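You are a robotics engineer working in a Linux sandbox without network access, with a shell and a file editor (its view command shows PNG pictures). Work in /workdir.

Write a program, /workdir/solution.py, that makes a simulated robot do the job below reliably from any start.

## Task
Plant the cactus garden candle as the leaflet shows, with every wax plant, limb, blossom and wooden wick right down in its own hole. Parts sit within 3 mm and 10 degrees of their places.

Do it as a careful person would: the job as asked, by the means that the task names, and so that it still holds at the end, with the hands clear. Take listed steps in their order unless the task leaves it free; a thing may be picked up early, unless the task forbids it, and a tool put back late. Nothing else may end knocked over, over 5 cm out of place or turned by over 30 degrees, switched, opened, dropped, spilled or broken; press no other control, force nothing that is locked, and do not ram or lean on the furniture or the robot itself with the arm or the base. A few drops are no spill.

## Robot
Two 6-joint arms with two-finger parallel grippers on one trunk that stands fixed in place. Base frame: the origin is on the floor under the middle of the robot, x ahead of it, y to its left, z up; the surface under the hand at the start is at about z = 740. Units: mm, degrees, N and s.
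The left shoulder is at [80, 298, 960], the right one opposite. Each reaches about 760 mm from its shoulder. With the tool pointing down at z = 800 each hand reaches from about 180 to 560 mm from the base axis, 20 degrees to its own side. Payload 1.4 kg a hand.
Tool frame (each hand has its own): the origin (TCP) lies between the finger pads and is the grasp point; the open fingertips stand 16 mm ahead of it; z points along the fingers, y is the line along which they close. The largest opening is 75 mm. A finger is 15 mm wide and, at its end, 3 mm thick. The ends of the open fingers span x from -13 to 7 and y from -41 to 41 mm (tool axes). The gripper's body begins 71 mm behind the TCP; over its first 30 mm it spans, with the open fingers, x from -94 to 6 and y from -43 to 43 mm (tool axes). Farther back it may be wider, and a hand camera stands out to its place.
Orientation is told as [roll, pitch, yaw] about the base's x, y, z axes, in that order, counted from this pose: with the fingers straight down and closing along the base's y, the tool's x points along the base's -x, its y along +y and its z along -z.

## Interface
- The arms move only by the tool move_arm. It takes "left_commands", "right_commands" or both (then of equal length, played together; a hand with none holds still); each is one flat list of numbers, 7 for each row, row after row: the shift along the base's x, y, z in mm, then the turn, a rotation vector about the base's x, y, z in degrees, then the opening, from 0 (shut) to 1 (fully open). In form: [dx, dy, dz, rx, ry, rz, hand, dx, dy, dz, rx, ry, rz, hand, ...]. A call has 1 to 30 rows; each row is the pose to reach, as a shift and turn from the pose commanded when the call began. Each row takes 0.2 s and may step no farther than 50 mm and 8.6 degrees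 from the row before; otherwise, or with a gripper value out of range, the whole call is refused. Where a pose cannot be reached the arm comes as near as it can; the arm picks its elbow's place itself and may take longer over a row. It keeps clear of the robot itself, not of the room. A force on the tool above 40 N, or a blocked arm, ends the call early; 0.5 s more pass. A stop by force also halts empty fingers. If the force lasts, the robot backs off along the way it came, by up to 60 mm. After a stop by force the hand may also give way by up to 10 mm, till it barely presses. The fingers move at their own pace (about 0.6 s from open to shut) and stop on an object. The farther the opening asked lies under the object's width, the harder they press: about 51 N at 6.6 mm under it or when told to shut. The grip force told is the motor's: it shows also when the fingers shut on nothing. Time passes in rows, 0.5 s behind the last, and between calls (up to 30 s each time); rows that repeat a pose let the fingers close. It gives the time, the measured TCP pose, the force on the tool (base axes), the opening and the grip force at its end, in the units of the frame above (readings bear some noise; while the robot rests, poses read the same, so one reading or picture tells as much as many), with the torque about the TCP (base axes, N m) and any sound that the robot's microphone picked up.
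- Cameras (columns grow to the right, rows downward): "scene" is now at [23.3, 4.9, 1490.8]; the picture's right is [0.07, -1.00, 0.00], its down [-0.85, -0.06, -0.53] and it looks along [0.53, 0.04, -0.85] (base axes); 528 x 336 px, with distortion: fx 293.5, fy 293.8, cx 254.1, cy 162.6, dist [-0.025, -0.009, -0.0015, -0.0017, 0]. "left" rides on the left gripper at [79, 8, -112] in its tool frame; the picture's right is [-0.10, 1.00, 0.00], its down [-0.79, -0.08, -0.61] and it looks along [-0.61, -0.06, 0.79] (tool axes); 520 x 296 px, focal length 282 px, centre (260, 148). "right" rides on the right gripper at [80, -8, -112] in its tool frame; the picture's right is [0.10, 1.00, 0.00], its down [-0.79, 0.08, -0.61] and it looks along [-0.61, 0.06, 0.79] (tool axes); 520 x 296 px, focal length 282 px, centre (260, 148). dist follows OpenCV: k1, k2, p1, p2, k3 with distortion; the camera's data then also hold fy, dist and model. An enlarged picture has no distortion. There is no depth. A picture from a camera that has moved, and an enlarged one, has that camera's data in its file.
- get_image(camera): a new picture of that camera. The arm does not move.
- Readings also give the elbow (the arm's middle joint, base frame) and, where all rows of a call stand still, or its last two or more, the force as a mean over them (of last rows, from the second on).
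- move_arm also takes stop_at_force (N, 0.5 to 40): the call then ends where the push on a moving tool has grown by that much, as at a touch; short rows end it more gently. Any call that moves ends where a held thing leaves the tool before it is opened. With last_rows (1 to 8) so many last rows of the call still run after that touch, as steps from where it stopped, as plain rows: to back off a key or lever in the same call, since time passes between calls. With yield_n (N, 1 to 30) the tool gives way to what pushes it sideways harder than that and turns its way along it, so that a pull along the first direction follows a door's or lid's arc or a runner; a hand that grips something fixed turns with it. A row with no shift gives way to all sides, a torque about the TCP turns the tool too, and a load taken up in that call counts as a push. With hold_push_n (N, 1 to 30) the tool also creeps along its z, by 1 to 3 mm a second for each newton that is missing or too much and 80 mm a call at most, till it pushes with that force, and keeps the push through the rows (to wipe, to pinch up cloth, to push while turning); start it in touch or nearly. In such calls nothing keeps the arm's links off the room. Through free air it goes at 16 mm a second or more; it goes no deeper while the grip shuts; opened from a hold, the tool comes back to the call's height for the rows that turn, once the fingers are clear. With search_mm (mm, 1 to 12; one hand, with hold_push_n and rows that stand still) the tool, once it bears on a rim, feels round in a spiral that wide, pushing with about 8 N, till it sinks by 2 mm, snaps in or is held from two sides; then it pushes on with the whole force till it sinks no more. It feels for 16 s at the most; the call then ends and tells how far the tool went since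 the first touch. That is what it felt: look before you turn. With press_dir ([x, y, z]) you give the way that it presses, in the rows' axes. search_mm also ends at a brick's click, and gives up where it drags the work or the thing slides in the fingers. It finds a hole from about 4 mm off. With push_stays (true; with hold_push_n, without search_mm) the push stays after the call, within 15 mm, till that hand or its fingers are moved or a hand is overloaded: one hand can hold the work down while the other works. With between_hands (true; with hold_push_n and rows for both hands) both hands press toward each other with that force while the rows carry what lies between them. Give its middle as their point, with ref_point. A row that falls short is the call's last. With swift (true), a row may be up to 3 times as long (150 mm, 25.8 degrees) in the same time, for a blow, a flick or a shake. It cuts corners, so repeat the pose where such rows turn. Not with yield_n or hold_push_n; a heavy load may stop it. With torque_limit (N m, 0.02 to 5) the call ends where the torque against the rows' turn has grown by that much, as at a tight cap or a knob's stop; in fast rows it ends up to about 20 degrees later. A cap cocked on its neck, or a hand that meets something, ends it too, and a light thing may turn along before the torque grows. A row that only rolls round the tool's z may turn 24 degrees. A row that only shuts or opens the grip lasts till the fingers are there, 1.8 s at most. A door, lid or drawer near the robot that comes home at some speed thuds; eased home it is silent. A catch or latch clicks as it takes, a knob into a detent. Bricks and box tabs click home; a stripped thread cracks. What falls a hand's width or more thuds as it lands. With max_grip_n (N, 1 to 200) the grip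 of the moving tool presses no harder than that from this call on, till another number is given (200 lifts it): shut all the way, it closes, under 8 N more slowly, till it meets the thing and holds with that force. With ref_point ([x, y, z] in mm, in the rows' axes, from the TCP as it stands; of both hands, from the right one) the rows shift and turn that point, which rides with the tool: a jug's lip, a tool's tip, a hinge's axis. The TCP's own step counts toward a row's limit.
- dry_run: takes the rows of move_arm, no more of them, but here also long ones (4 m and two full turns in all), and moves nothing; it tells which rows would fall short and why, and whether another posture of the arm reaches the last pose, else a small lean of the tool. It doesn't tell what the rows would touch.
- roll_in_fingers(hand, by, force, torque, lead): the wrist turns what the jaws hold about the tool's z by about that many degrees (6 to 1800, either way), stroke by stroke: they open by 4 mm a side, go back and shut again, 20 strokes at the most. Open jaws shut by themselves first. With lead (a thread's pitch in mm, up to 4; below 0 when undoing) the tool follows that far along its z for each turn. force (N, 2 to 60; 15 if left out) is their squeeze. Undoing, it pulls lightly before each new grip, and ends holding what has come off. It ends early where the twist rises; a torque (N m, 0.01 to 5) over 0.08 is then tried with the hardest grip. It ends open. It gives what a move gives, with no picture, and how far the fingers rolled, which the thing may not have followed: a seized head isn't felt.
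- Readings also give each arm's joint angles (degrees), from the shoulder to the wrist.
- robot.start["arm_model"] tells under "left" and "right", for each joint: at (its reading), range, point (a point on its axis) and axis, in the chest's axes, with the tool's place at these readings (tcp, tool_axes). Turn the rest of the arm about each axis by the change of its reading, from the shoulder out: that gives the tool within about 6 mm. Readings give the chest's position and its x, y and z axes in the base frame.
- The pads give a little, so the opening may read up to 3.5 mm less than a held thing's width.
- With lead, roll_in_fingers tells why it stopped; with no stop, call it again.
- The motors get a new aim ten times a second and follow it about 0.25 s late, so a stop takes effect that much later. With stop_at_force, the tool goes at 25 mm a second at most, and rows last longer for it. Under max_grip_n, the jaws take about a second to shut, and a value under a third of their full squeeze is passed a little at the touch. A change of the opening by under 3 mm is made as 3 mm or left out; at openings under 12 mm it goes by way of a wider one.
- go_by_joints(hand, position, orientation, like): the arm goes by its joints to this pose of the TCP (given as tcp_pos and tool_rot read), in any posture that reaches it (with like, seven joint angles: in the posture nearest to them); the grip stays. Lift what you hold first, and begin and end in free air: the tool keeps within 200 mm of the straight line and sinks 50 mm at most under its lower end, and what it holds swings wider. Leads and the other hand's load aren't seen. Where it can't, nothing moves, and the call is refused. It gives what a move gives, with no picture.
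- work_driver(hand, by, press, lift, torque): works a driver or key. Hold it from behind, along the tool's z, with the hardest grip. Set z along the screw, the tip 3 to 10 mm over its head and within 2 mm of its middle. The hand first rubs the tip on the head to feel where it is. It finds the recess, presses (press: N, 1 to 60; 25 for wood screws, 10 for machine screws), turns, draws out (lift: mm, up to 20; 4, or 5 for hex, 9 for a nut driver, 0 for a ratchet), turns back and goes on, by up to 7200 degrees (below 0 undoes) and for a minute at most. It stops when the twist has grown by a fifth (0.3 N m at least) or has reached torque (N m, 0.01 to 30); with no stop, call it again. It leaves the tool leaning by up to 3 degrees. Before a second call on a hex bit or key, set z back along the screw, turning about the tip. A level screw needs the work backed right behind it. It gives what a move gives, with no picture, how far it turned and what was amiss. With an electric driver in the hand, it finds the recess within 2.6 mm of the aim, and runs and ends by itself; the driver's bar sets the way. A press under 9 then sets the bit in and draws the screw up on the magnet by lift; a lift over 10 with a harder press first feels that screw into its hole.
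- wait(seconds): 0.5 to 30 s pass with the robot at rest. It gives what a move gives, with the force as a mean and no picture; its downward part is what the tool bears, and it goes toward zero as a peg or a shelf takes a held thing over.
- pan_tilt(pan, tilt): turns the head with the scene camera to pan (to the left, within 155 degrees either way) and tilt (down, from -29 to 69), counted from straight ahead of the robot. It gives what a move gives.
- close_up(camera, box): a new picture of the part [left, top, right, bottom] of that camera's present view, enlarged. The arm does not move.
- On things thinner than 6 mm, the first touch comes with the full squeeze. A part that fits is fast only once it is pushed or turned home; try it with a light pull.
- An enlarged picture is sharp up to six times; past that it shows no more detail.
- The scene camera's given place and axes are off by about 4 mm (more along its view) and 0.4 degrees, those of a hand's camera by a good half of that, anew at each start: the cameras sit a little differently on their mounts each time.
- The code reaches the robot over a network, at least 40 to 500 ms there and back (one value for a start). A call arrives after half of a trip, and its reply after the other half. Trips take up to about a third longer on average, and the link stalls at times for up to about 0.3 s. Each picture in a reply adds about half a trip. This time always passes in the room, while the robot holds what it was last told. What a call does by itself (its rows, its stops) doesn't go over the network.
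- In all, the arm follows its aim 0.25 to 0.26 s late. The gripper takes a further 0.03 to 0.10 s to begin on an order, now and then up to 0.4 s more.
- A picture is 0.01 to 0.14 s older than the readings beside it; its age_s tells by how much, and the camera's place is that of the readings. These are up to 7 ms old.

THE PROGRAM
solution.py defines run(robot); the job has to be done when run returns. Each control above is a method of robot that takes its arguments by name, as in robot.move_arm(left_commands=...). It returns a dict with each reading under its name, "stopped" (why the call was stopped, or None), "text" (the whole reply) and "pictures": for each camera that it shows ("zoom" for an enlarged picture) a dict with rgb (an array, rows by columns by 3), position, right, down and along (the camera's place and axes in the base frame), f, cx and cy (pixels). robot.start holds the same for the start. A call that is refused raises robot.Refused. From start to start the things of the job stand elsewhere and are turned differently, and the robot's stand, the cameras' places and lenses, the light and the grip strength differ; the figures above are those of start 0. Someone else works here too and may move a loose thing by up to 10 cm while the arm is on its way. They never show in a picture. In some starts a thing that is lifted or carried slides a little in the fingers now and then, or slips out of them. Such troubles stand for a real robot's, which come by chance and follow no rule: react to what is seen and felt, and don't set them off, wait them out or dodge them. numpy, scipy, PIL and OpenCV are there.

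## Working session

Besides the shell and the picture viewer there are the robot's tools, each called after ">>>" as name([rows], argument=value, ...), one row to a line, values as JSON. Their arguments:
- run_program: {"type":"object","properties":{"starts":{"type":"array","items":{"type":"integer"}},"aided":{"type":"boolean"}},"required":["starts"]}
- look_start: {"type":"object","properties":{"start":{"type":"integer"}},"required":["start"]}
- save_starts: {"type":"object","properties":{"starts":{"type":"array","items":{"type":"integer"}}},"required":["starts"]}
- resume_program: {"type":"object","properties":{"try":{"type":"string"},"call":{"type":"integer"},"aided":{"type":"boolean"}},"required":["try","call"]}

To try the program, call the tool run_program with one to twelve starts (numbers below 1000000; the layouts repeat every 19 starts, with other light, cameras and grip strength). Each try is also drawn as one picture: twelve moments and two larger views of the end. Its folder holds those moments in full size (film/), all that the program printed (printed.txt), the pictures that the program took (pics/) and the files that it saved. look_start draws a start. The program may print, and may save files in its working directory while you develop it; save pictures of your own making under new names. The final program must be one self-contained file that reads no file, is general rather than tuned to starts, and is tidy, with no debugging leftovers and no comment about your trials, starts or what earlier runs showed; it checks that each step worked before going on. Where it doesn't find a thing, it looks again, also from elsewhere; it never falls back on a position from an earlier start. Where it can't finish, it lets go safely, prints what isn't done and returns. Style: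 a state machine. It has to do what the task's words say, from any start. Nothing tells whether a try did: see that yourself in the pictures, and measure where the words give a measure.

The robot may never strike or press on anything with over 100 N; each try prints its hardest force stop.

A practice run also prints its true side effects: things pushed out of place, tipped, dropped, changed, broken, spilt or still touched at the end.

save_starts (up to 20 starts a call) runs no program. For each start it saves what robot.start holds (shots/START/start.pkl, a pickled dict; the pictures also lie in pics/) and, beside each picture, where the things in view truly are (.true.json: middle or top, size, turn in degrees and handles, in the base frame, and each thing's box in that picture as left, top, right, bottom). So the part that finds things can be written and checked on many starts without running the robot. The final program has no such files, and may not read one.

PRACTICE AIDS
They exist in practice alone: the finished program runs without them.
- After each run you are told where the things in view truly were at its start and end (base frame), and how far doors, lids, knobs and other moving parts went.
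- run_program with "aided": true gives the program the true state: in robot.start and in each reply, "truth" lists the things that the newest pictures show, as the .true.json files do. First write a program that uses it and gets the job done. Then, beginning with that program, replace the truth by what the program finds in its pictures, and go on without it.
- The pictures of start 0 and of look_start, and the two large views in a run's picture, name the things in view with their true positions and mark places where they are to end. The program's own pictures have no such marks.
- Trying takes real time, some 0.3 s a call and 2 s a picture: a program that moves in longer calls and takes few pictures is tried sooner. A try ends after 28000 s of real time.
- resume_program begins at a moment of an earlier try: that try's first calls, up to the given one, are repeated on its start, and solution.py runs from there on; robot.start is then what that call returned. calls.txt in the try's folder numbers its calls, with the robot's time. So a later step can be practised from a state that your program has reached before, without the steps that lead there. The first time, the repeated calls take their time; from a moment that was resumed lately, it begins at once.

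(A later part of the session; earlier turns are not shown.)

View /workdir/tmp/o.png

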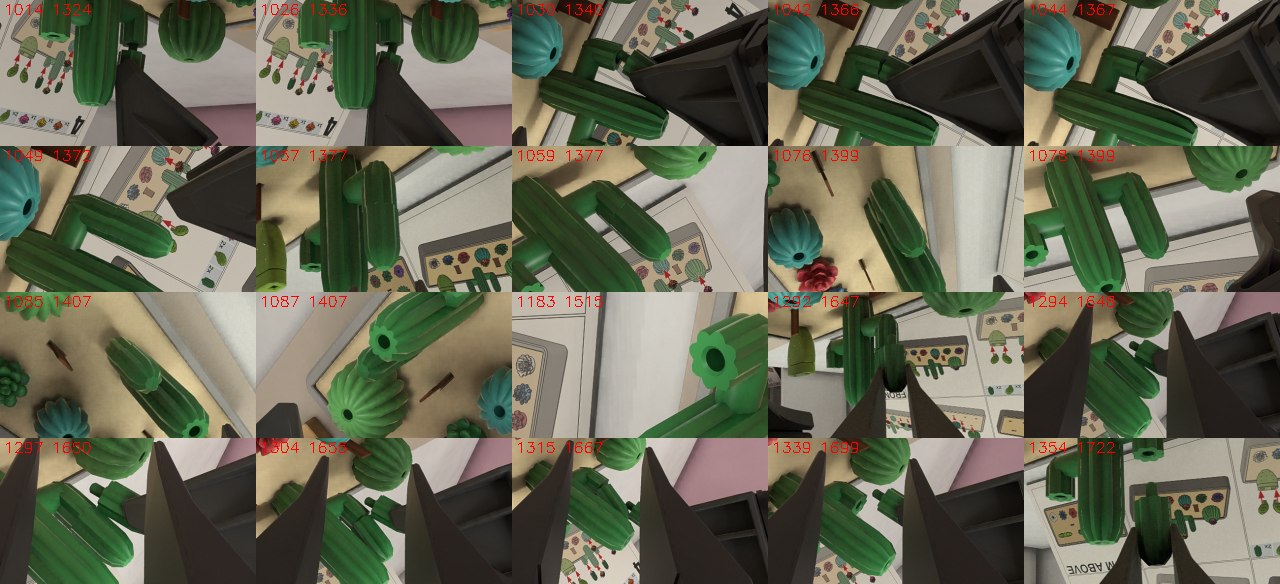

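```bash
cd /workdir && cat src/60_room.py
```

```text
# ----------------------------------------------------------------- the room
KIT = [("large barrel", "green"), ("trunk", "green"), ("large pad", "lime"), ("small barrel", "teal"),
       ("wick", "brown"), ("wick", "brown"), ("leafy rosette", "purple"), ("plump rosette", "green"),
       ("rose", "red"), ("plump rosette", "blue"), ("pale rosette", "white"), ("blossom", "pink"),
       ("blossom", "yellow"), ("blossom", "orange"), ("arm", "green"), ("arm", "green"),
       ("small pad", "lime"), ("small pad", "lime")]
PARKING = {name: np.array([25.0 * side, -45, 120, 70, 0, 0]) for name, side in SIDE.items()}
PEDESTAL = [block((-300, 158), (-480, 480), (0, 895)), block((-300, 80), (-90, 90), (0, 1600))]
LOOSE_HEIGHT = block((-280, 260), (-WALLS, WALLS), (TABLE, 850))
TABLE_TILES = [(x, y) for x in (-150, 110) for y in (465, 155, -155, -465)]


class Part:
    def __init__(self, kind, colour):
        self.kind, self.colour = kind, colour
        self.pose, self.merit, self.views, self.doubtful = None, 0.0, [], False

    def __str__(self):
        return f"{self.colour} {self.kind}"

    def body(self):
        return [(solid, self.pose) for solid in SOLIDS[self.kind]]

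    def points(self):
        return apply(self.pose, PART_CLOUDS[self.kind].points)

    def middle(self):
        return apply(self.pose, MIDDLES[self.kind])


class Room:
    """The robot, the parts, and the ways to see where they are."""

    def __init__(self, robot):
        self.link = Link(robot)
        self.head = Head(self.link)
        self.hands = left, right = [Hand(self.link, name) for name in SIDE]
        left.other, right.other = right, left
        self.parts = [Part(*entry) for entry in KIT]
        self.leaflet, self.sockets, self.followed, self.wary, self.terrains = [], [], [], True, {}

    def lying(self):
        """The parts that have a known place and are in no hand."""
        return [part for part in self.parts if part.pose is not None and all(hand.part is not part for hand in self.hands)]

    def robot(self):
        return [piece for hand in self.hands for piece in hand.body()]

    def terrain(self, without=None):
        """All that is in the way. While the robot is wary, parts may stand anywhere."""
        parts = [part for part in self.lying() if part is not without]
        body = self.leaflet + [(solid, self.link.base) for solid in PEDESTAL] + [(LOOSE_HEIGHT, np.eye(4))] * self.wary
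        key = (len(body), *(part.pose.tobytes() for part in parts))
        if key not in self.terrains:
            heights = raise_ground(GROUND, [piece for part in parts for piece in part.body()])
            self.terrains = dict(list(self.terrains.items())[-1:]) | {key: Terrain(heights, body)}
        return self.terrains[key]

    def go(self, hand, q):
        """Moves an arm clear of all else; the other arm makes way if it has to."""
        for makes_way in (not hand.aloof(q[None])[0], True):
            if makes_way and not hand.other.part:
                hand.other.reach(PARKING[hand.other.name], self.terrain())
            if hand.reach(q, self.terrain()):
                return
        raise Trouble(f"the {hand.name} arm has no clear way")

    def park(self):
        for hand in sorted(self.hands, key=lambda hand: -hand.tool()[2, 3]):
            self.go(hand, PARKING[hand.name])
            hand.grip(FULL_OPENING)

    def find_board(self):
        """Finds the board and the leaflet with the scene camera."""
        for pan, tilt, zoom in ((0, 52, 2.6), (0, 52, 2.0), (4, 48, 2.3), (-4, 56, 3.0)):
            self.link.base = np.eye(4)
            self.head.turn(pan, tilt)
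            view = self.head.look(np.array([560, -20, WAX]), zoom)
            spots = view.ground(dark_spots(view.rgb, 11)[:, :2], WAX)
            count, board = lay_holes(MARKS[:len(TROUGH_HOLES)], ((5, 10), (0, 2), (6, 9)), spots, 0.05)
            if count < 7:
                continue
            self.link.base = inverse(board)
            views = [self.head.look(np.array([-50, y, STAND_TOP]), 4, learn=True) for y in (0, -260, 260)]
            self.head.wide.cast = colour_cast(views)
            leaflet = find_leaflet(self.head.look(np.array([200, 0, 860]), 2.2))
            if leaflet is not None:
                self.leaflet = [(solid, leaflet) for solid in LEAFLET]
                return
        raise Trouble("the trough and its leaflet are not in sight")

    def calibrate(self, hand):
        """Shows the holes to a hand's camera from postures that differ as much as can be."""
        side, terrain = SIDE[hand.name], self.terrain()
        q, cameras = map(np.concatenate, zip(*(hand.lookouts(np.array([-30, side * y, WAX]), (230, 300))
                                               for y in (0, 120, 240))))
        marks = hand.marks_in_view(cameras)
        good = np.flatnonzero((marks > 6) & (hand.frames(q)[-1][:, 2, 3] > 885))
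        good = good[hand.room(q[good], terrain, least=5) == TIERS]
        q, cameras, marks = q[good], cameras[good], marks[good]
        steepest = (marks - 25 * cameras[:, 2, 2] - np.abs(q[:, 4:]).sum(1) / 10).argmax()
        chosen, fingers = [steepest], []
        for _ in range(9):
            chosen.append((cdist(q * [2, 1, 1, 1, 1, 0.6], q[chosen] * [2, 1, 1, 1, 1, 0.6]).min(1) + marks).argmax())
        while chosen:
            if not hand.reach(q[chosen.pop(0)], terrain):
                continue
            chosen.sort(key=lambda k: np.abs(q[k] - hand.aim).max())
            hand.look()
            if len(fingers) < 4:
                fingers.append(hand.zoom(hand.tool()[:3, 3], 32))
                if len(fingers) == 4:
                    hand.find_fingers(fingers)
        if len(hand.calibration.sightings) < 6:
            raise Trouble(f"the {hand.name} camera does not find the holes")
        hand.cast = colour_cast([sighting[1] for sighting in hand.calibration.sightings])

    def visible(self, points, eye, body, without=None):
        return 1 - hidden(points, eye, self.terrain(without).heights, body + self.leaflet).mean()

    def face(self, hand, points, eyes, slope, part):
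        """Brings a free hand's camera to where it sees the points well, and otherwise than other eyes do."""
        X = points.mean(0)
        q, cameras = hand.lookouts(X, (210, 270, 350, 470))
        q, cameras = np.vstack([hand.aim, q]), np.concatenate([[hand.cameras(hand.aim)], cameras])
        ways, distances = unit(cameras[:, :3, 3] - X), np.linalg.norm(cameras[:, :3, 3] - X, axis=1)
        slopes = np.degrees(np.arcsin(ways[:, 2])).clip(1)
        worth = (0.25 * np.minimum(hand.marks_in_view(cameras), 4) - (np.log(slopes / slope) / 0.33) ** 2
                 - distances / 170 - np.linalg.norm((q - hand.aim) * LEVERS, axis=1) / 700)
        for eye in eyes:
            worth -= 4 * (ways @ unit(eye - X)) ** 4
        worth[0] += 0.7 if in_sight(cameras[0], X, 0.72) and distances[0] > 190 else -100
        other, found = hand.other.body() + (part.body()[1:] if part else []), []
        for batch in np.array_split(np.argsort(-worth)[:1500], 15):
            for k in batch[(hand.room(q[batch], self.terrain(), least=5) >= 3) & hand.aloof(q[batch])][:25]:
                own = gripper(hand.name, cameras[k] @ inverse(hand.mount), hand.opening)[:6]
                found.append((worth[k] - 7 * (1 - self.visible(points, cameras[k, :3, 3], own + other, part)), k))
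            if found and max(found)[0] > worth[batch].min(initial=np.inf):
                break
        for _, k in sorted(found, reverse=True)[:4]:
            if hand.reach(q[k], self.terrain()):
                break

    def observe(self, points, part=None, movers=(), slope=42, focus=None, before=()):
        """Enlarged views of some points from the cameras that see them.

        The movers first find new sides from which they see the points, or at least a focus among them.
        """
        points = points[::1 + len(points) // 40]
        X = points.mean(0)
        radius = np.linalg.norm(points - X, axis=1).max() + 16
        eyes = [hand.cameras(hand.aim)[:3, 3] for hand in self.hands if hand not in movers] + [view.eye for view in before]
        for hand in sorted(movers, key=lambda hand: -SIDE[hand.name] * X[1]):
            self.face(hand, points if focus is None else focus, eyes, slope, part)
            eyes.append(hand.cameras(hand.aim)[:3, 3])
        views = []
        for hand in movers if before else self.hands:
            if hand.wide is None and in_sight(hand.cameras(hand.aim), X, 0.95):
                hand.look()
            if (hand.wide and hand.wide.shows(X, 10)
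                    and self.visible(points, hand.wide.eye, hand.in_view() + hand.other.body(), part) > 0.25):
                views.append(hand.zoom(X, radius))
        if all(view.hand for view in before) and self.visible(points, self.head.wide.eye, self.robot(), part) > 0.4:
            views.append(self.head.look(X, 6))
        for view in views:
            view.robot = self.robot()
        return views

    def sight(self, view, part, X):
        """What a view tells of a part near X, apart from the robot and the other things."""
        colour, peg = part.colour, None
        inside, outside = segment(view, colour, view.scale(X), 0.4 if colour == "orange" else 0.15)
        dark = view.rgb.max(2) < min(0.5 * np.percentile(view.rgb.max(2), 97), 110)
        robot = silhouette(view, view.robot, 2) | silhouette(view, view.robot, 9) & dark
        leaflet = silhouette(view, self.leaflet, 3)
        others = [other for other in self.parts if other is not part and other.pose is not None]

        def covers(test, grow):
            return silhouette(view, [piece for other in others if test(other) for piece in other.body()], grow)

        def behind(other):
            return np.linalg.norm(other.middle() - view.eye) > np.linalg.norm(X - view.eye) + 8

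        like, ahead = covers(lambda other: alike(colour, other.colour), 1.8), covers(lambda other: other.colour == "white", 1.8)
        if self.leaflet and (apply(inverse(self.leaflet[0][1]), np.array([X, view.eye]))[:, 2] * [-1, 1] > 0).all():
            ahead |= leaflet
        if part.kind in BALLS:
            endways = part.pose is not None and abs(unit(view.eye - X) @ part.pose[:3, 2]) > 0.75
            inside = bridged(inside & ~like, (12 if endways else 2) * view.scale(X)) | inside
        sole = find_sole(view, X, part.pose) if colour == "white" else None
        if sole is not None:
            inside |= silhouette(view, [(SOLE, sole), (SOLIDS[part.kind][0], sole)])
            peg = view.project(apply(sole, PEG_MIDDLE))
        plain, outside = inside & ~like, outside & ~inside
        if colour == "white":
            plain &= ~robot
        elif part.pose is not None:
            off, twins = off_colour(view.chroma, colour) - view.nearest, covers(lambda other: other.colour == colour, 1.8)
            plain |= morph(inside & (off <= 0), cv2.MORPH_OPEN, 0.7 * view.scale(X)) & ~twins
            foreign = morph(off > np.where(like, 0.07, 0.3), cv2.MORPH_CLOSE, 0.7 * view.scale(X)) & (view.rgb.max(2) > 28)
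            foreign &= ~silhouette(view, part.body()[:1], 3.5)
            outside |= foreign & covers(behind, 1) & ~covers(lambda other: not behind(other), 2) & ~twins & ~plain
        return Sight(view, plain & ~ahead, outside & ~robot & ~ahead, leaflet | morph(like, cv2.MORPH_DILATE, 2), peg)

    def refit(self, part, views, shift, turn, reach=5, about=None, pegs=False, loose=True, least=0.04):
        """Fits a part near its known pose, and mends the places of the views and their hands by what the fit shows.

        A loose part may lie three times as far off as `shift` and `turn` tell, if the views clearly show that.
        It tells whether the evidence for the fit outweighs that against it by `least`.
        """
        sights = [self.sight(view, part, part.middle()) for view in views]
        faint = [part.colour == "white" and abs(unit(view.eye - part.middle()) @ part.pose[:3, 2]) < 0.4
                 and view.hand and view.hand.part is not part for view in views]
        for k, view in enumerate(views):
            if faint[k] and not all(faint):
                sights[k] = Sight(view, *np.zeros((2, *view.size[::-1]), bool))
            if sights[k].peg is None and (pegs or part.colour == "white"):
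                sights[k].peg = find_peg(view, part.kind, part.pose)
        if part.colour == "white" and all(sight.peg is None for sight in sights):
            turn = turn / 2
        fit = fit_part(part.kind, sights, part.pose, shift, turn, reach, about)
        if loose:
            far = fit_part(part.kind, sights, part.pose, 3 * shift, 3 * turn, reach, about)
            fit = far if far.merit > max(fit.merit + 0.04, 0.2) else fit
        if fit.agree < least + 2.5 * fit.clash + 0.5 * fit.spill:
            return False
        for view, miss, slack in zip(views, fit.shifts, fit.slacks):
            view.mend(miss, slack)
        part.pose = fit.pose
        for hand in self.hands:
            if hand.part is part:
                hand.hold = inverse(hand.tool()) @ fit.pose
        return True

    def turn_to_suit(self, part, views, about):
        """Gives a part that may have turned far about a frame's axes the pose that suits the views best."""
        sights = [self.sight(view, part, part.middle()) for view in views]
        turns = np.concatenate([axis_turn(1, np.arange(-105, 106, 35))] + [axis_turn(k, np.array([-35, 35])) for k in (0, 2)])
        fits = [fit_part(part.kind, sights, start, 3, 12, 8, about) for start in about @ frame(turns) @ inverse(about) @ part.pose]
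        part.pose = fits[np.argmax([fit.merit - 0.03 * np.linalg.norm(rotvec(R)) for fit, R in zip(fits, turns)])].pose

    def sits(self, part, seat):
        """Whether a part is seen to sit in a seat. If not, its place is in doubt."""
        for movers in ([], self.hands):
            part.pose = seat
            views = self.observe(part.points(), part, movers, 30)
            seen = self.refit(part, views, np.array([0.4, 0.4, 2]), 2, 4, frame(p=seat[:3, 3]), loose=False)
            part.pose, part.doubtful = seat, not (seen and same_place(part.kind, part.pose, seat, 2.5, 8))
            if not part.doubtful:
                break
        return not part.doubtful

    def missing(self, colour=None):
        return [part for part in self.parts if part.pose is None and colour in (None, part.colour)]

    def tiles(self, places, zoom):
        views, robot = [self.head.look(np.array([x, y, STAND_TOP]), zoom) for x, y in places], self.robot()
        for view in views:
            view.robot = robot
        return views

    def sweep(self, slope):
        """Wide views of the whole table from the hands' cameras."""
        views = []
        for y in (420, 220, 20, -20, -220, -420):
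            hand = self.hands[y < 0]
            for x in (-160, 110):
                self.face(hand, np.array([x, y, WAX + 5]) + 30 * CROSS * [1, 1, 0], [], slope, None)
                hand.look()
                hand.wide.robot = self.robot()
                views.append(hand.wide)
            if y in (20, -420):
                self.go(hand, PARKING[hand.name])
        return views

    def patches(self, view, colour):
        """The worth, place and radius of each patch of a colour on the table that no known thing accounts for."""
        scale = view.scale(view.ground(view.size / 2, STAND_TOP))
        known = [piece for part in self.parts if part.pose is not None for piece in part.body()]
        mask = segment(view, colour, scale, 0)[0] & ~silhouette(view, self.leaflet + view.robot + known, 3)
        if colour == "white":
            mask = bridged(mask & ~silhouette(view, [(solid, np.eye(4)) for solid in TROUGH_SIDES], 3), 9 * scale)
        mask = morph(mask, cv2.MORPH_OPEN, (7 if colour == "white" else 1.5) * scale)
        _, _, stats, centres = cv2.connectedComponentsWithStats(mask.astype(np.uint8))
        high, low = (view.ground(centres[1:], z + 12) for z in (WAX, BOARD))
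        X = np.where(ground_at(high)[:, None] >= WAX, high, low)
        sizes = stats[1:] / view.scale(X)[:, None]
        areas, radii = sizes[:, 4] / view.scale(X), sizes[:, 2:4].max(1) / 2
        good = (areas > 30) & (radii < 110) & (np.abs(X[:, :2] - [-10, 0]) < [265, WALLS - 10]).all(1)
        largest = max(SIZES[part.kind] for part in self.missing(colour)) / 2
        return list(zip(areas[good] / (radii[good] / largest).clip(1) ** 3, X[good], radii[good].clip(18)))

    def search(self, part, views, X, radius):
        """The best fit of a part within a radius of X, or None."""
        sights, near = [self.sight(view, part, X) for view in views], turned((-radius, radius), (radius, radius))
        blobs = [sight.inside & silhouette(sight.view, [(near, frame(p=X))]) & ~silhouette(sight.view, self.leaflet, 3)
                 for sight in sights]
        areas = np.array([blob.sum() / view.scale(X) ** 2 for blob, view in zip(blobs, views)])
        starts = [pose for k in np.argsort(-areas)[:2] if areas[k] > 0.02 * SIZES[part.kind] ** 2
                  for pose in guesses(part.kind, sights[k], blobs[k], X[2] - 30, 3 if SYMMETRY[part.kind] > 1 else 6)]
        seats = np.array([*SEATS[part.kind], *(seat for name, seat in self.sockets if name == str(part))])
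        return search_part(part.kind, sights, starts, seats) if starts else None

    def identify(self, colour, X, radius, least=0.42):
        """Looks closely at a patch of colour and takes it for the missing part that suits it best, if one does."""
        views, parts = [], {str(part): part for part in self.missing() if alike(part.colour, colour)}.values()
        for slope in (42, 65):
            views += self.observe(X + radius * CROSS * [1, 1, 0.4], None, self.hands, slope, before=views)
            fits = [(part, self.search(part, views, X, radius + 6)) for part in parts] if views else []
            fits = [(part, fit) for part, fit in fits if fit and fit.merit > (least if part.colour == colour else 0.7)]
            part, fit = max(fits, key=lambda entry: (entry[1].merit - 0.15) * SIZES[entry[0].kind], default=(None, None))
            if len(views) > 1 and (fit.merit > 0.7 if fit else len(views) > 2):
                break
        if fit and radius > SIZES[part.kind] / 2 + 12:
            return self.identify(colour, apply(fit.pose, MIDDLES[part.kind]), SIZES[part.kind] / 2, least)
        if fit:
            part.pose, part.merit, part.doubtful = fit.pose, fit.merit, False
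            part.views = views if fit.merit < 0.75 else []
        return bool(fit)

    def pursue(self, colour, views, least):
        """Follows up the patches of a colour in some views until no part of that colour is missing.

        A patch counts the less the more often it has been followed up before.
        """
        def visits(X, places):
            return sum(np.linalg.norm(X - place) < 20 for place in places)

        vain, before = [], [X for name, X in self.followed if name == colour]
        while self.missing(colour) and len(vain) < 4:
            leads = [patch for view in views for patch in self.patches(view, colour)]
            if colour == "brown":
                leads += [(2000, apply(seat, 10 * UP), 20) for seat in SEATS["wick"][2:] if self.vacant(seat[:3, 3])]
            leads = [(worth / 3 ** visits(X, before), X, radius) for worth, X, radius in leads if not visits(X, vain)]
            if not leads:
                return
            _, X, radius = max(leads, key=lambda lead: lead[0])
            self.followed.append((colour, X))
            if not self.identify(colour, X, radius, least):
                vain.append(X)

    def survey(self):
        """Finds the parts whose places are not known: with the scene camera first, then with the hands' cameras."""
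        for part in [part for part in self.lying() if part.doubtful]:
            X, part.pose, self.wary = part.middle(), None, True
            self.identify(part.colour, X, SIZES[part.kind] / 2)
        sought = self.missing()
        for slope, least in ((None, 0.42), (75, 0.35), (45, 0.22)):
            if self.missing():
                self.park()
                self.wary = True
                views = self.sweep(slope) if slope else self.tiles(TABLE_TILES, 3.6)
                for colour in ("green", "teal", "lime", "purple", "red", "blue", "pink", "yellow", "orange", "white", "brown"):
                    self.pursue(colour, views, least)
        self.wary = False
        for part in sorted(sought, key=lambda part: -part.merit):
            if part.pose is not None and part.views:
                fit = self.search(part, part.views, part.middle(), SIZES[part.kind] / 2)
                if fit and fit.merit > part.merit:
                    part.pose, part.merit = fit.pose, fit.merit
            part.views = []
        self.link.free = np.array([self.vacant(mark) for mark in MARKS])

    def vacant(self, hole):
        return all(np.linalg.norm(part.pose[:3, 3] - hole) > 6 for part in self.lying())

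    def fits(self, part, seat):
        """Whether a part can be lowered into a seat without meeting another."""
        points = PART_CLOUDS[part.kind].points
        X = apply(shifted(seat, 3 * UP), points[points[:, 2] >= 0])
        return self.terrain(part).room(X[None], np.array(0))[0] > 0

    def follow_board(self, views):
        """Takes in that the board has been pushed, if the scene camera shows the holes of the stands elsewhere."""
        spots = np.vstack([view.ground(dark_spots(view.rgb, 11)[:, :2], STAND_TOP - CHAMFER) for view in views])
        misses, pairs = cdist(spots, ROUND_STANDS), np.argwhere(ROUND_STANDS[:, 1, None] > ROUND_STANDS[:, 1] + 300)
        count, board = lay_holes(ROUND_STANDS, pairs, spots[misses.min(1) < 33], 0.006)
        pushed = np.linalg.norm(apply(board, ROUND_STANDS) - ROUND_STANDS, axis=1).max()
        if count < 4.5 + (misses < 3).any(0).sum() / 2 or pushed < 4:
            return False
        back = inverse(board)
        self.link.base, self.terrains = back @ self.link.base, {}
        self.leaflet = [(solid, back @ pose) for solid, pose in self.leaflet]
        for calibration in (camera.calibration for camera in (self.head, *self.hands)):
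            calibration.sightings = [(reading, view, apply(back, X), seen) for reading, view, X, seen in calibration.sightings]
        for part in self.lying():
            part.doubtful |= ground_at(part.middle()) < WAX
        return True

    def audit(self):
        """Doubts the places of the parts that the scene camera does not show there."""
        views = self.tiles([(-60, y) for y in (340, 0, -340)], 2.8)
        for view in [] if self.follow_board(views) else views:
            for part in self.lying():
                if part.colour not in ("white", "brown") and view.shows(part.middle(), 25):
                    core = morph(silhouette(view, part.body()), cv2.MORPH_ERODE, 2)
                    sight = self.sight(view, part, part.middle())
                    if (core & sight.outside).sum() > 0.45 * core.sum() and not hidden(part.middle()[None], view.eye)[0]:
                        part.doubtful = True
```

```bash
cd /workdir && cat src/35_fit.py
```

```text
# ------------------------------------------------- finding a part's outline
SWELL = 0.4


def disc(radius):
    offsets = np.arange(-int(radius), int(radius) + 1)
    return (np.hypot(offsets, offsets[:, None]) <= radius + 0.3).astype(np.uint8)


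def morph(mask, operation, radius):
    return cv2.morphologyEx(mask.astype(np.uint8), operation, disc(radius)) > 0


def filled(mask, area):
    """A mask without its holes of up to so many pixels."""
    _, labels, stats, _ = cv2.connectedComponentsWithStats((~mask).astype(np.uint8), connectivity=4)
    return mask | (stats[:, cv2.CC_STAT_AREA] <= area)[labels]


def detail(view, scale):
    """The strength of fine edges."""
    grey = np.log(view.rgb.mean(2).astype(np.float32) + 12)
    sigma = max(0.15 * scale, 0.7)
    fine = np.abs(cv2.GaussianBlur(grey, (0, 0), sigma) - cv2.GaussianBlur(grey, (0, 0), 2.2 * sigma))
    return cv2.GaussianBlur(fine, (0, 0), 1.5 * sigma)


def segment(view, colour, scale, leeway):
    """The pixels of a colour, and those that are of no part's colour. White stands out by its creases alone."""
    if colour == "white":
        fine = detail(view, scale)
        pale = (np.abs(view.chroma - BOARD_CHROMA) < 0.2) & (view.rgb.max(2) > 0.3 * np.percentile(view.rgb, 80))
        creases = pale & (fine > 2.4 * np.percentile(fine, 30) + 0.003)
        leaves = filled(morph(creases, cv2.MORPH_CLOSE, 0.5 * scale), 25 * scale ** 2)
        inside = morph(morph(leaves, cv2.MORPH_OPEN, 2 * scale + 2.5), cv2.MORPH_ERODE, max(0.55 * scale, 2))
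    else:
        off = off_colour(view.chroma, colour)
        pure, faded = ((off < share * view.plain) & (off <= view.nearest + leeway) for share in (1, 2))
        pure &= off < 0.5
        faded &= (view.chroma.real < -0.1) & (distance_to(pure) < 4 * scale) & (colour in ("green", "teal"))
        inside = filled(pure | faded, 20 * scale ** 2)
    if colour == "brown":
        inside = morph(morph(inside, cv2.MORPH_OPEN, 1), cv2.MORPH_DILATE, 1 + scale / 6)
    return inside, ~inside & (view.plain < view.nearest + leeway) & (view.rgb.max(2) > 28)


def silhouette(view, body, grow=0.0):
    """The pixels that a body covers if it is grown by some millimetres."""
    mask = np.zeros(view.size[::-1], np.uint8)
    for solid, pose in body:
        X = apply(pose, solid.corners)
        depth = (X - view.eye) @ view.pose[:3, 2]
        if depth.max() > 20:
            ahead, behind = depth > 15, depth <= 15
            share = (depth[ahead, None] - 15) / (depth[ahead, None] - depth[behind])
            cuts = X[ahead, None] + share[..., None] * (X[behind] - X[ahead, None])
            uv = view.project(np.vstack([X[ahead], cuts.reshape(-1, 3)])) - 0.5
            hull = cv2.convexHull((16 * uv.clip(-20000, 20000)).astype(np.int32))
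            cv2.fillConvexPoly(mask, hull, 1, shift=4)
            if grow:
                cv2.polylines(mask, [hull], True, 1, int(min(2 * grow * view.f / max(depth.mean(), 100), 200)) + 1, shift=4)
    return mask > 0


def sample(image, uv):
    return cv2.remap(image, uv[None].astype(np.float32) - 0.5, None, cv2.INTER_LINEAR, borderMode=cv2.BORDER_REPLICATE)[0]


def distance_to(mask):
    return np.minimum(cv2.distanceTransform((~mask).astype(np.uint8), cv2.DIST_L2, 5), 1000)


def bridged(mask, radius):
    """A mask with those of its notches filled that a disc does not get into."""
    return distance_to(distance_to(mask) > radius) > radius


def slopes_of(image, blur):
    image = cv2.GaussianBlur(image.astype(np.float32), (0, 0), blur)
    return (cv2.Sobel(image, -1, 1, 0) + 1j * cv2.Sobel(image, -1, 0, 1)) / 8


def slide(view, solid, poses, covered, least, dark=False, reach=6):
    """Slides the bare outline of a small solid, in each of some poses, over the edges in a picture.

    It gives the pose, moved across the view, in which the outline lies best, or None if that is in doubt.
    """
    middle = solid.corners.mean(0)
    scale = view.scale(apply(poses[0], middle))
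    blur, pad = max(0.2 * scale, 0.8), int(reach * scale)
    field = scale * slopes_of(np.log(view.rgb + 12.0), blur)
    field, power, grain = (-field.mean(2), 1, 0.06) if dark else ((field ** 2).mean(2), 2, 0.01)
    field = np.pad(field / (np.abs(field) + grain) * ~silhouette(view, view.robot, 1), pad)
    shifts, scores = np.mgrid[-pad:pad + 1, -pad:pad + 1].reshape(2, -1).T[:, ::-1], []
    pixels = np.concatenate([view.project(apply(pose, middle)) + shifts for pose in poses])
    for pose in poses:
        normals = slopes_of(silhouette(view, [(solid, pose)]), blur)
        rim = np.abs(normals) > 0.8 * np.abs(normals).max()
        bare = np.argwhere(rim & ~covered(pose))
        windows = (field[row:row + 2 * pad + 1, col:col + 2 * pad + 1] * np.exp(-1j * power * np.angle(normals[row, col]))
                   for row, col in bare)
        score = sum(windows, np.zeros((2 * pad + 1,) * 2)).real.ravel() / max(len(bare), 0.6 * rim.sum(), 1)
        scores.append(score - 0.108 * (shifts ** 2).sum(1) / pad ** 2 - 0.003 * min(apart(pose, poses[0])[1], 24))
    scores = np.concatenate(scores)
    rival = scores[np.linalg.norm(pixels - pixels[scores.argmax()], axis=1) > 2.5 * scale].max()
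    k, best = divmod(scores.argmax(), len(shifts))
    return shifted(poses[k], view.pose[:3, :2] @ shifts[best] / scale) if scores.max() > max(rival + 0.08, least) else None


def find_hole(view, size, seat, body):
    """The shift in the picture, in mm, from where a hole beside a body was expected to where it is, or None."""
    sine = unit(view.eye - seat[:3, 3])[2]
    a, b = np.array(size) / 2 + np.interp(sine, (0.35, 0.6), (CHAMFER, 0.2))
    mouth = turned((-0.3, a), (-0.1, a)) if a == b else block((-b, b), (-a, a), (-0.3, -0.1))
    found = slide(view, mouth, [seat], lambda _: silhouette(view, body), 0.65, dark=True) if sine > 0.15 else None
    return None if found is None else (found - seat)[:3, 3] @ view.pose[:3, :2]


def swung(pose, about, turns):
    """A pose turned about a point by each of some rotation vectors in degrees."""
    return [frame(R, about - R @ about) @ pose for R in map(rotation, np.radians(turns))]


def find_peg(view, kind, pose):
    """The pixel of the middle of a part's peg, which may have swung about the part's middle, or None."""
    (peg, *rest), middle = SOLIDS[kind], apply(pose, MIDDLES[kind])
    way = unit(view.eye - middle)
    if not rest or abs(way @ pose[:3, 2]) > 0.45 or hidden(apply(pose, [PEG_MIDDLE]), view.eye)[0]:
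        return None
    poses = swung(pose, middle, np.outer((0, -12, 12, -24, 24) if SIZES[kind] < 70 else (0,), way))
    robot = silhouette(view, view.robot, 0.5)
    found = slide(view, peg, poses, lambda pose: robot | silhouette(view, [(solid, pose) for solid in rest], 0.5), 0.27)
    return None if found is None else view.project(apply(found, PEG_MIDDLE))


def find_sole(view, X, pose):
    """The pose of a rosette near X whose smooth underside faces the eye, or None. Without a pose it lies on its head."""
    if pose is None:
        headings = axis_turn(2, np.arange(0, 360, 20))[:, 0]
        on_head = frame(axis_turn(0, 180), X + MIDDLES["pale rosette"])
        poses = swung(on_head, X, np.vstack([0 * UP, 22 * headings, 45 * headings]))
    else:
        poses = swung(pose, X, 12 * np.vstack([0 * UP, CROSS[[0, 1, 3, 4]]]) @ pose[:3, :3].T)
    poses = [pose for pose in poses if unit(X - view.eye) @ pose[:3, 2] > 0.35]
    robot, peg = silhouette(view, view.robot, 0.5), SOLIDS["pale rosette"][0]
    return slide(view, SOLE, poses, lambda pose: robot | silhouette(view, [(peg, pose)], 1), 0.4, reach=12) if poses else None


class Sight:
    """What a picture tells of a part: pixels that are `inside` it, pixels that are `outside`, and neither.

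    Among `cluttered` pixels other things may have the part's colour. `peg` is the pixel of its peg's middle.
    """

    def __init__(self, view, inside, outside, cluttered=False, peg=None):
        self.view, self.inside, self.outside, self.peg = view, inside, outside, peg
        depth = np.where(outside, distance_to(~outside) - 0.5, 0.5 - distance_to(outside))
        smooth = cv2.GaussianBlur(depth, (0, 0), 2)
        self.fields = np.dstack([cv2.GaussianBlur(depth, (0, 0), 0.7), cv2.Sobel(smooth, -1, 1, 0),
                                 cv2.Sobel(smooth, -1, 0, 1), distance_to(inside)])
        self.rim = np.argwhere(inside & ~morph(inside, cv2.MORPH_ERODE, 1) & ~np.asarray(cluttered))[:, ::-1] + 0.5


class Outline:
    """The outline of some solids in a sight, moved by some millimetres in the picture.

    Its comparisons give places on it, the ways in the picture that mend them, their
    misses in millimetres, the misses that are to be expected, and the lengths that they stand for.
    """

    def __init__(self, sight, solids, pose, shift):
        self.sight, self.pose, self.shift, view = sight, pose, shift, sight.view
        ends, strays, self.firsts = [], [], []
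        for solid in solids:
            X = apply(pose, solid.corners)
            order = cv2.convexHull(view.project(X).astype(np.float32), returnPoints=False)[:, 0]
            pairs = np.stack([order, np.roll(order, -1)], 1)
            self.firsts.append(sum(map(len, ends)))
            ends.append(X[pairs])
            strays.append(solid.stray[pairs].mean(1))
        self.ends, self.scale = np.vstack(ends), view.scale(pose[:3, 3])
        self.strays = np.concatenate(strays) + 0.7 / self.scale
        uv = view.project(self.ends) + shift * self.scale
        self.starts, self.steps = uv[:, 0], uv[:, 1] - uv[:, 0] + 1e-9
        self.normals = unit(self.steps[:, ::-1] * [1, -1])

    def beyond(self, pixels):
        """How far pixels lie beyond each edge, and beyond each solid."""
        edges = (pixels @ self.normals.T - (self.normals * self.starts).sum(1)) / self.scale
        return edges, np.maximum.reduceat(edges, self.firsts, axis=1)

    def places(self, edge, share):
        return self.ends[edge, 0] + share[:, None] * (self.ends[edge, 1] - self.ends[edge, 0])

    def against_edges(self):
        """Compares the visible outline with the edge of the outside pixels."""
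        view, lengths = self.sight.view, np.linalg.norm(self.steps, axis=1) / self.scale
        at = np.arange(0.6, lengths.sum(), 1.2)
        edge = np.searchsorted(lengths.cumsum(), at)
        share = 1 - (lengths.cumsum()[edge] - at) / lengths[edge]
        X, pixels = self.places(edge, share), self.starts[edge] + share[:, None] * self.steps[edge]
        depth, *slope, _ = sample(self.sight.fields, pixels).T
        outward = unit(np.stack(slope, 1) + 1e-9)
        bordered = sample(self.sight.fields, pixels - depth[:, None] * outward)[:, 3] < 1.5 + 0.25 * self.scale
        seen = (self.beyond(pixels)[1].min(1) > -0.1) & ((pixels > 1) & (pixels < view.size - 1)).all(1)
        seen[seen] = ~hidden(X[seen], view.eye)
        miss, allowed = depth / self.scale, 0.4 + 1.6 * self.strays[edge]
        self.tally = np.array([seen, seen & bordered & (np.abs(miss) < allowed), seen & (miss > allowed + 0.5)]).sum(1)
        used = seen & ((miss > 0) | (bordered & ((outward * self.normals[edge]).sum(1) > 0.5)))
        return X[used], -outward[used], miss[used], self.strays[edge[used]], 1.2

    def against_rim(self, reach):
        """Compares the outline with those inside pixels near it that it leaves bare."""
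        rim, around = self.sight.rim, reach * self.scale
        rim = rim[((rim > self.starts.min(0) - around) & (rim < self.starts.max(0) + around)).all(1)]
        stride = max(int(self.scale), 1, len(rim) // 400)
        rim = rim[::stride]
        edges, solids = self.beyond(rim)
        left = (solids.min(1) > 0) & (solids.min(1) < reach)
        owner = np.searchsorted(self.firsts, np.arange(len(self.ends)), side="right") - 1
        edge = np.where(owner == solids[left].argmin(1)[:, None], edges[left], -np.inf).argmax(1)
        share = ((rim[left] - self.starts[edge]) * self.steps[edge]).sum(1) / (self.steps[edge] ** 2).sum(1)
        return (self.places(edge, share.clip(0, 1)), self.normals[edge], solids[left].min(1), self.strays[edge],
                stride / self.scale)

    def against_peg(self):
        """Compares the middle of the peg with where it was found."""
        X = apply(self.pose, PEG_MIDDLE)
        miss = (self.sight.peg - self.sight.view.project(X)) / self.scale - self.shift
        self.tally += [15, 15 * (np.linalg.norm(miss) < 1.5), 0]
        return np.array([X, X]), np.eye(2), miss, np.full(2, 0.6), 16.0


class Fit:
    """The pose of some solids that suits the sights best, within `reach` millimetres of a guess.

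    The guess holds within `spread`: millimetres along, and degrees about, the axes of the frame `about`.
    Each sight may be shifted by its view's slack, and may show all things a little too thick or too thin.
    `agree` and `clash` are the shares of the outline that lie on a seen edge and on plain background.
    """

    def __init__(self, solids, sights, guess, about, spread, reach):
        slack = np.concatenate([spread] + [[sight.view.slack, sight.view.slack, SWELL] for sight in sights])
        x, local = np.zeros(len(slack)), inverse(about) @ guess
        for blur in reach * np.array([1, 1, 0.7, 0.7, 0.5, 0.5, 0.3, 0.3, 0.2, 0.1, 0.1, 0.05, 0, 0, 0, 0]):
            pivot, tally, spill = about @ twist(x[:6]), np.zeros(3), 0
            H, g = np.diag(slack ** -2.0), -x / slack ** 2
            for k, sight in enumerate(sights):
                view, own = sight.view, slice(6 + 3 * k, 9 + 3 * k)
                outline = Outline(sight, solids, pivot @ local, x[own][:2])
                edges, rim = outline.against_edges(), outline.against_rim(5 + 1.5 * blur)
                terms = [(edges, edges[2] > 0, -1), (rim, False, 1)]
                terms += [] if sight.peg is None else [(outline.against_peg(), True, 0)]
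                tally, spill = tally + outline.tally, spill + rim[4] * (rim[2] > 1 + 2 * rim[3]).sum()
                for (X, way, miss, stray, length), firm, outward in terms:
                    slant = (way * (view.project(X) - view.centre)).sum(1) / view.f
                    push = np.column_stack([way, -slant]) @ view.pose[:3, :3].T
                    J, miss = np.zeros((len(X), len(x))), miss - outward * x[own][2]
                    J[:, :3], J[:, own] = push @ about[:3, :3], np.c_[way, np.full(len(X), outward)]
                    J[:, 3:6] = np.radians(np.cross(X - pivot[:3, 3], push)) @ about[:3, :3]
                    trust = 1 / (1 + (miss / (3 * stray + 0.5 * blur)) ** 2)
                    weight = length / 4 / (stray + 0.1 * blur) ** 2 * np.where(firm, trust, 0.65 * trust ** 2)
                    H, g = H + J.T @ (J * weight[:, None]), g + J.T @ (miss * weight)
            x = x + np.linalg.solve(H + np.diag(0.02 * H.diagonal() + 0.03), g)
        self.pose, self.shifts = about @ twist(x[:6]) @ local, x[6:].reshape(-1, 3)[:, :2]
        self.slacks = np.sqrt(np.linalg.inv(H).diagonal()[6:]).reshape(-1, 3)[:, :2].max(1)
        self.agree, self.clash, self.spill = np.append(tally[1:], spill / 1.2) / (tally[0] + 10)
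        surprise = ((x / slack) ** 2 - 4).clip(0, 25).sum()
        self.merit = self.agree - 2.5 * self.clash - 0.5 * min(self.spill, 0.4) - 0.004 * surprise


def rib_axis(sights, centre, radius):
    """The line through the centre of a ball on which its ribs meet, or None."""
    normals, weights = [], []
    for sight in sights:
        view, scale = sight.view, sight.view.scale(centre)
        grey = np.log(cv2.GaussianBlur(view.rgb[..., 1].astype(np.float32), (0, 0), max(0.2 * scale, 0.8)) + 12)
        doubled = (cv2.Sobel(grey, -1, 1, 0) + 1j * cv2.Sobel(grey, -1, 0, 1)) ** 2
        rows, cols = (index[::int(scale ** 2) + 1] for index in np.nonzero(morph(sight.inside, cv2.MORPH_ERODE, 1.5 * scale)))
        across = np.sqrt(ndimage.gaussian_filter(doubled, 0.6 * scale)[rows, cols]) * scale + 1e-9
        pixels = np.c_[cols, rows] + 0.5
        rays = view.rays(pixels)
        planes = np.cross(rays, view.rays(pixels + unit(np.c_[-across.imag, across.real])))
        near = view.eye + rays * (rays @ (centre - view.eye))[:, None] - centre
        depth = radius ** 2 - (near ** 2).sum(1)
        hit = depth > 0.2 * radius ** 2
        outward = (near[hit] - rays[hit] * np.sqrt(depth[hit, None])) / radius
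        normals.append(unit(planes[hit] - outward * (planes[hit] * outward).sum(1, keepdims=True)))
        weights.append(np.minimum(np.abs(across[hit]), 0.6) ** 2)
    normals, weights, axis = np.vstack(normals), np.concatenate(weights), np.zeros(3)
    for width in (1, 0.7, 0.5, 0.4, 0.3, 0.25, 0.2, 0.2):
        trust = weights / (1 + (normals @ axis / width) ** 2) ** 2
        axis = np.linalg.eigh(normals.T @ (normals * trust[:, None]))[1][:, 0]
    return axis if len(normals) > 10 * radius and trust.sum() > 0.4 * weights.sum() else None


def smooth_sole(kind, sights, pose):
    """Above 0 if the sights are smooth where the part would show its underside, below 0 if they are rough there."""
    votes = []
    for sight in sights:
        view = sight.view
        sole = silhouette(view, [(turned((0, SOLES[kind]), (0.1, SOLES[kind])), pose)])
        whole = silhouette(view, [(solid, pose) for solid in SOLIDS[kind]]) & sight.inside
        bare = sole & whole & ~silhouette(view, [(SOLIDS[kind][0], pose)], 1.5)
        facing = unit(pose[:3, 3] - view.eye) @ pose[:3, 2]
        if facing > 0.2 and bare.sum() > 50 and (whole & ~sole).sum() > 50:
            fine = detail(view, 2.5 * view.scale(pose[:3, 3]))
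            ratio = np.percentile(fine[bare], 80) / (np.percentile(fine[whole & ~sole], 80) + 1e-6)
            votes.append(facing * np.clip(1.6 - 3 * ratio, -1, 1))
    return np.mean(votes or 0)


def upended(pose, centre, axis):
    """The pose turned about a point by the least that lays the part's axis along `axis`."""
    R = Rotation.align_vectors([axis], [pose[:3, 2]])[0].as_matrix()
    return frame(R, centre - R @ centre) @ pose


def fit_part(kind, sights, guess, shift, turn, reach, about=None):
    """The fit of a part that is known within `shift` millimetres and `turn` degrees, about its middle or another frame."""
    def fit(pose, turn, reach):
        spread = np.r_[np.zeros(3) + shift, np.zeros(3) + turn]
        return Fit(SOLIDS[kind], sights, pose, frame(p=apply(pose, MIDDLES[kind])) if about is None else about, spread, reach)

    best = fit(guess, turn, reach)
    if kind in BALLS and about is None:
        centre = apply(best.pose, BALLS[kind][0] * UP)
        axis = rib_axis(sights, centre, BALLS[kind][1])
        if axis is not None and np.min(turn) > 7:
            best = fit(upended(best.pose, centre, axis * np.sign(axis @ guess[:3, 2])), 1.0, 2)
        elif axis is not None:
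            best.merit -= np.clip(np.linalg.norm(np.cross(axis, best.pose[:3, 2])) - 0.15, 0, 0.25)
    if kind in SOLES and about is None:
        best.merit += 0.4 * smooth_sole(kind, sights, best.pose)
    return best


def rest_height(kind, pose):
    """How far a part has to rise so that it rests on the ground, there or a little to one side."""
    X = apply(pose, PART_CLOUDS[kind].points) + 3 * CROSS[:, None] * [1, 1, 0]
    return min(np.percentile(ground_at(X) - X[..., 2], 99, axis=1), key=abs)


def guesses(kind, sight, blob, least, count):
    """Poses, unlike each other and above a least height, in which a part covers much of a blob and little else."""
    view, (rows, cols) = sight.view, np.nonzero(blob)
    spot = view.ground([cols.mean(), rows.mean()], BOARD + 15)
    shrink = min(0.6 / view.scale(spot), 1.0)
    slopes = (view.project(spot + np.eye(3)) - view.project(spot)) * shrink
    corners = [solid.corners - MIDDLES[kind] for solid in SOLIDS[kind]]
    half = int(np.linalg.norm(np.vstack(corners), axis=1).max() * np.linalg.norm(slopes, 2)) + 2
    corner = np.array([cols.min(), rows.min()]) * shrink - 1.4 * half
    size = (np.array([np.ptp(cols), np.ptp(rows)]) * shrink + 2.8 * half + 2).astype(int)
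    worth = cv2.GaussianBlur((blob & sight.inside) - np.float32(1.3) * sight.outside, (0, 0), 0.4 / shrink)
    worth = cv2.warpAffine(worth.astype(np.float32), np.c_[shrink * np.eye(2), 0.5 * shrink - 0.5 - corner], tuple(size))
    found = []
    for R in ATTITUDES[SYMMETRY[kind]]:
        shape = np.zeros((2 * half + 1, 2 * half + 1), np.uint8)
        for X in corners:
            cv2.fillConvexPoly(shape, cv2.convexHull((16 * (0.96 * X @ R.T @ slopes + half)).astype(np.int32)), 1, shift=4)
        _, score, _, at = cv2.minMaxLoc(cv2.matchTemplate(worth, shape.astype(np.float32), cv2.TM_CCORR))
        found.append((score * (1.04 if R[2, 2] > 0.99 else 1), (np.add(at, half + 0.5) + corner) / shrink, R))
    poses = []
    for _, uv, R in sorted(found, key=lambda entry: -entry[0]):
        if all(unlike(kind, R, pose[:3, :3]) > 40 for pose in poses):
            heights = max(least, TABLE) + np.arange(0, 100, 2.0)
            tries = frame(R, view.ground(uv, heights[:, None]) - R @ MIDDLES[kind])
            poses.append(next((pose for pose in tries if rest_height(kind, pose) < 2), tries[-1]))
        if len(poses) == count:
            break
    return poses


def search_part(kind, sights, starts, seats):
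    """The best fit of a part that lies near the starting poses, or sits in one of the seats there."""
    def lying(pose, turn, bonus=0.0):
        fit = fit_part(kind, sights, pose, 10, turn, 8)
        rise = rest_height(kind, fit.pose)
        if rise > 4 or bonus and rise > -6:
            fit = fit_part(kind, sights, shifted(fit.pose, rise * UP), np.array([8, 8, 0.1]), turn, 3 + abs(rise) / 2)
        fit.merit += bonus - 0.02 * min(abs(rest_height(kind, fit.pose)), 8)
        return fit

    fits, round_part = [lying(pose, 20) for pose in starts], SYMMETRY[kind] > 2
    best = max(fits, key=lambda fit: fit.merit).pose
    for axis in range(1 if round_part else 3):
        fits.append(lying(best @ frame(p=MIDDLES[kind]) @ frame(axis_turn(axis, 180)) @ frame(p=-MIDDLES[kind]), 20))
    fits.append(lying(max(fits, key=lambda fit: fit.merit).pose, 8, 0.02))
    if round_part:
        fits.append(lying(upended(best, apply(best, MIDDLES[kind]), UP), 0.3, 0.08))
    middles = apply(np.array(starts + [best]), MIDDLES[kind])
    for seat in seats[cdist(seats[:, :2, 3], middles[:, :2]).min(1) < 30]:
        fits.append(fit_part(kind, sights, seat, 0.3, 1.0, 3))
        fits[-1].merit += 0.08
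    return max(fits, key=lambda fit: fit.merit)


# ---------------------------------------------------------------- the leaflet
LEAFLET = [block((-210, 210), (0, 299), (-6, 1))]
INK = [(-196, 181, -87, 167), (-186, 217, -77, 202), (-59, 54, 50, 40), (75, 37, 196, 37), (75, 91, 196, 91),
       (75, 37, 75, 91), (196, 37, 196, 91), (-195, 285, 30, 285), (72, 129, 196, 129), (-60, 250, -60, 264),
       (75, 250, 75, 264), (0, 205, 0, 228), (0, 75, 0, 100)]
PAPER = [(-55, 22, 195, 22), (-190, 232, -80, 228), (60, 285, 200, 285), (75, 106, 196, 106), (-190, 150, -80, 150),
         (67, 20, 67, 110), (-55, 120, 55, 120)]


def find_leaflet(view):
    """The frame of the leaflet, which leans behind the trough, from the larger marks of its print."""
    def poses(rows):
        R = axis_turn(2, rows[..., 2]) @ axis_turn(1, 30) @ np.array([[0, 0, -1], [-1, 0, 0], [0, 1, 0]])
        return frame(R, rows * [1, 1, 0] + [0, 0, TABLE])

    ink, paper = (np.vstack([np.linspace((a, b, 0), (c, d, 0), 7) for a, b, c, d in lines]) for lines in (INK, PAPER))
    grey = view.rgb.min(2).astype(np.float32)
    dark = 1 - grey / (cv2.morphologyEx(grey, cv2.MORPH_CLOSE, np.ones((25, 25))) + 1)
    best, chance = np.array([160.0, 0, 0]), np.random.default_rng(0)
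    for spread, blur in ((180, 3.5), (40, 2.5), (12, 1.5), (4, 1)):
        rows = best + chance.uniform(-1, 1, (3000, 3)) * spread * [0.5, 1, 0.12]
        image = cv2.GaussianBlur(dark, (0, 0), blur)
        shades = [cv2.remap(image, view.project(apply(poses(rows), X)).astype(np.float32) - 0.5, None, cv2.INTER_LINEAR)
                  for X in (ink, paper)]
        scores = np.sqrt(shades[0].clip(0)).mean(1) - np.sqrt(shades[1].clip(0)).mean(1)
        best = rows[scores.argmax()]
    return poses(best) if scores.max() > 0.25 else None
```

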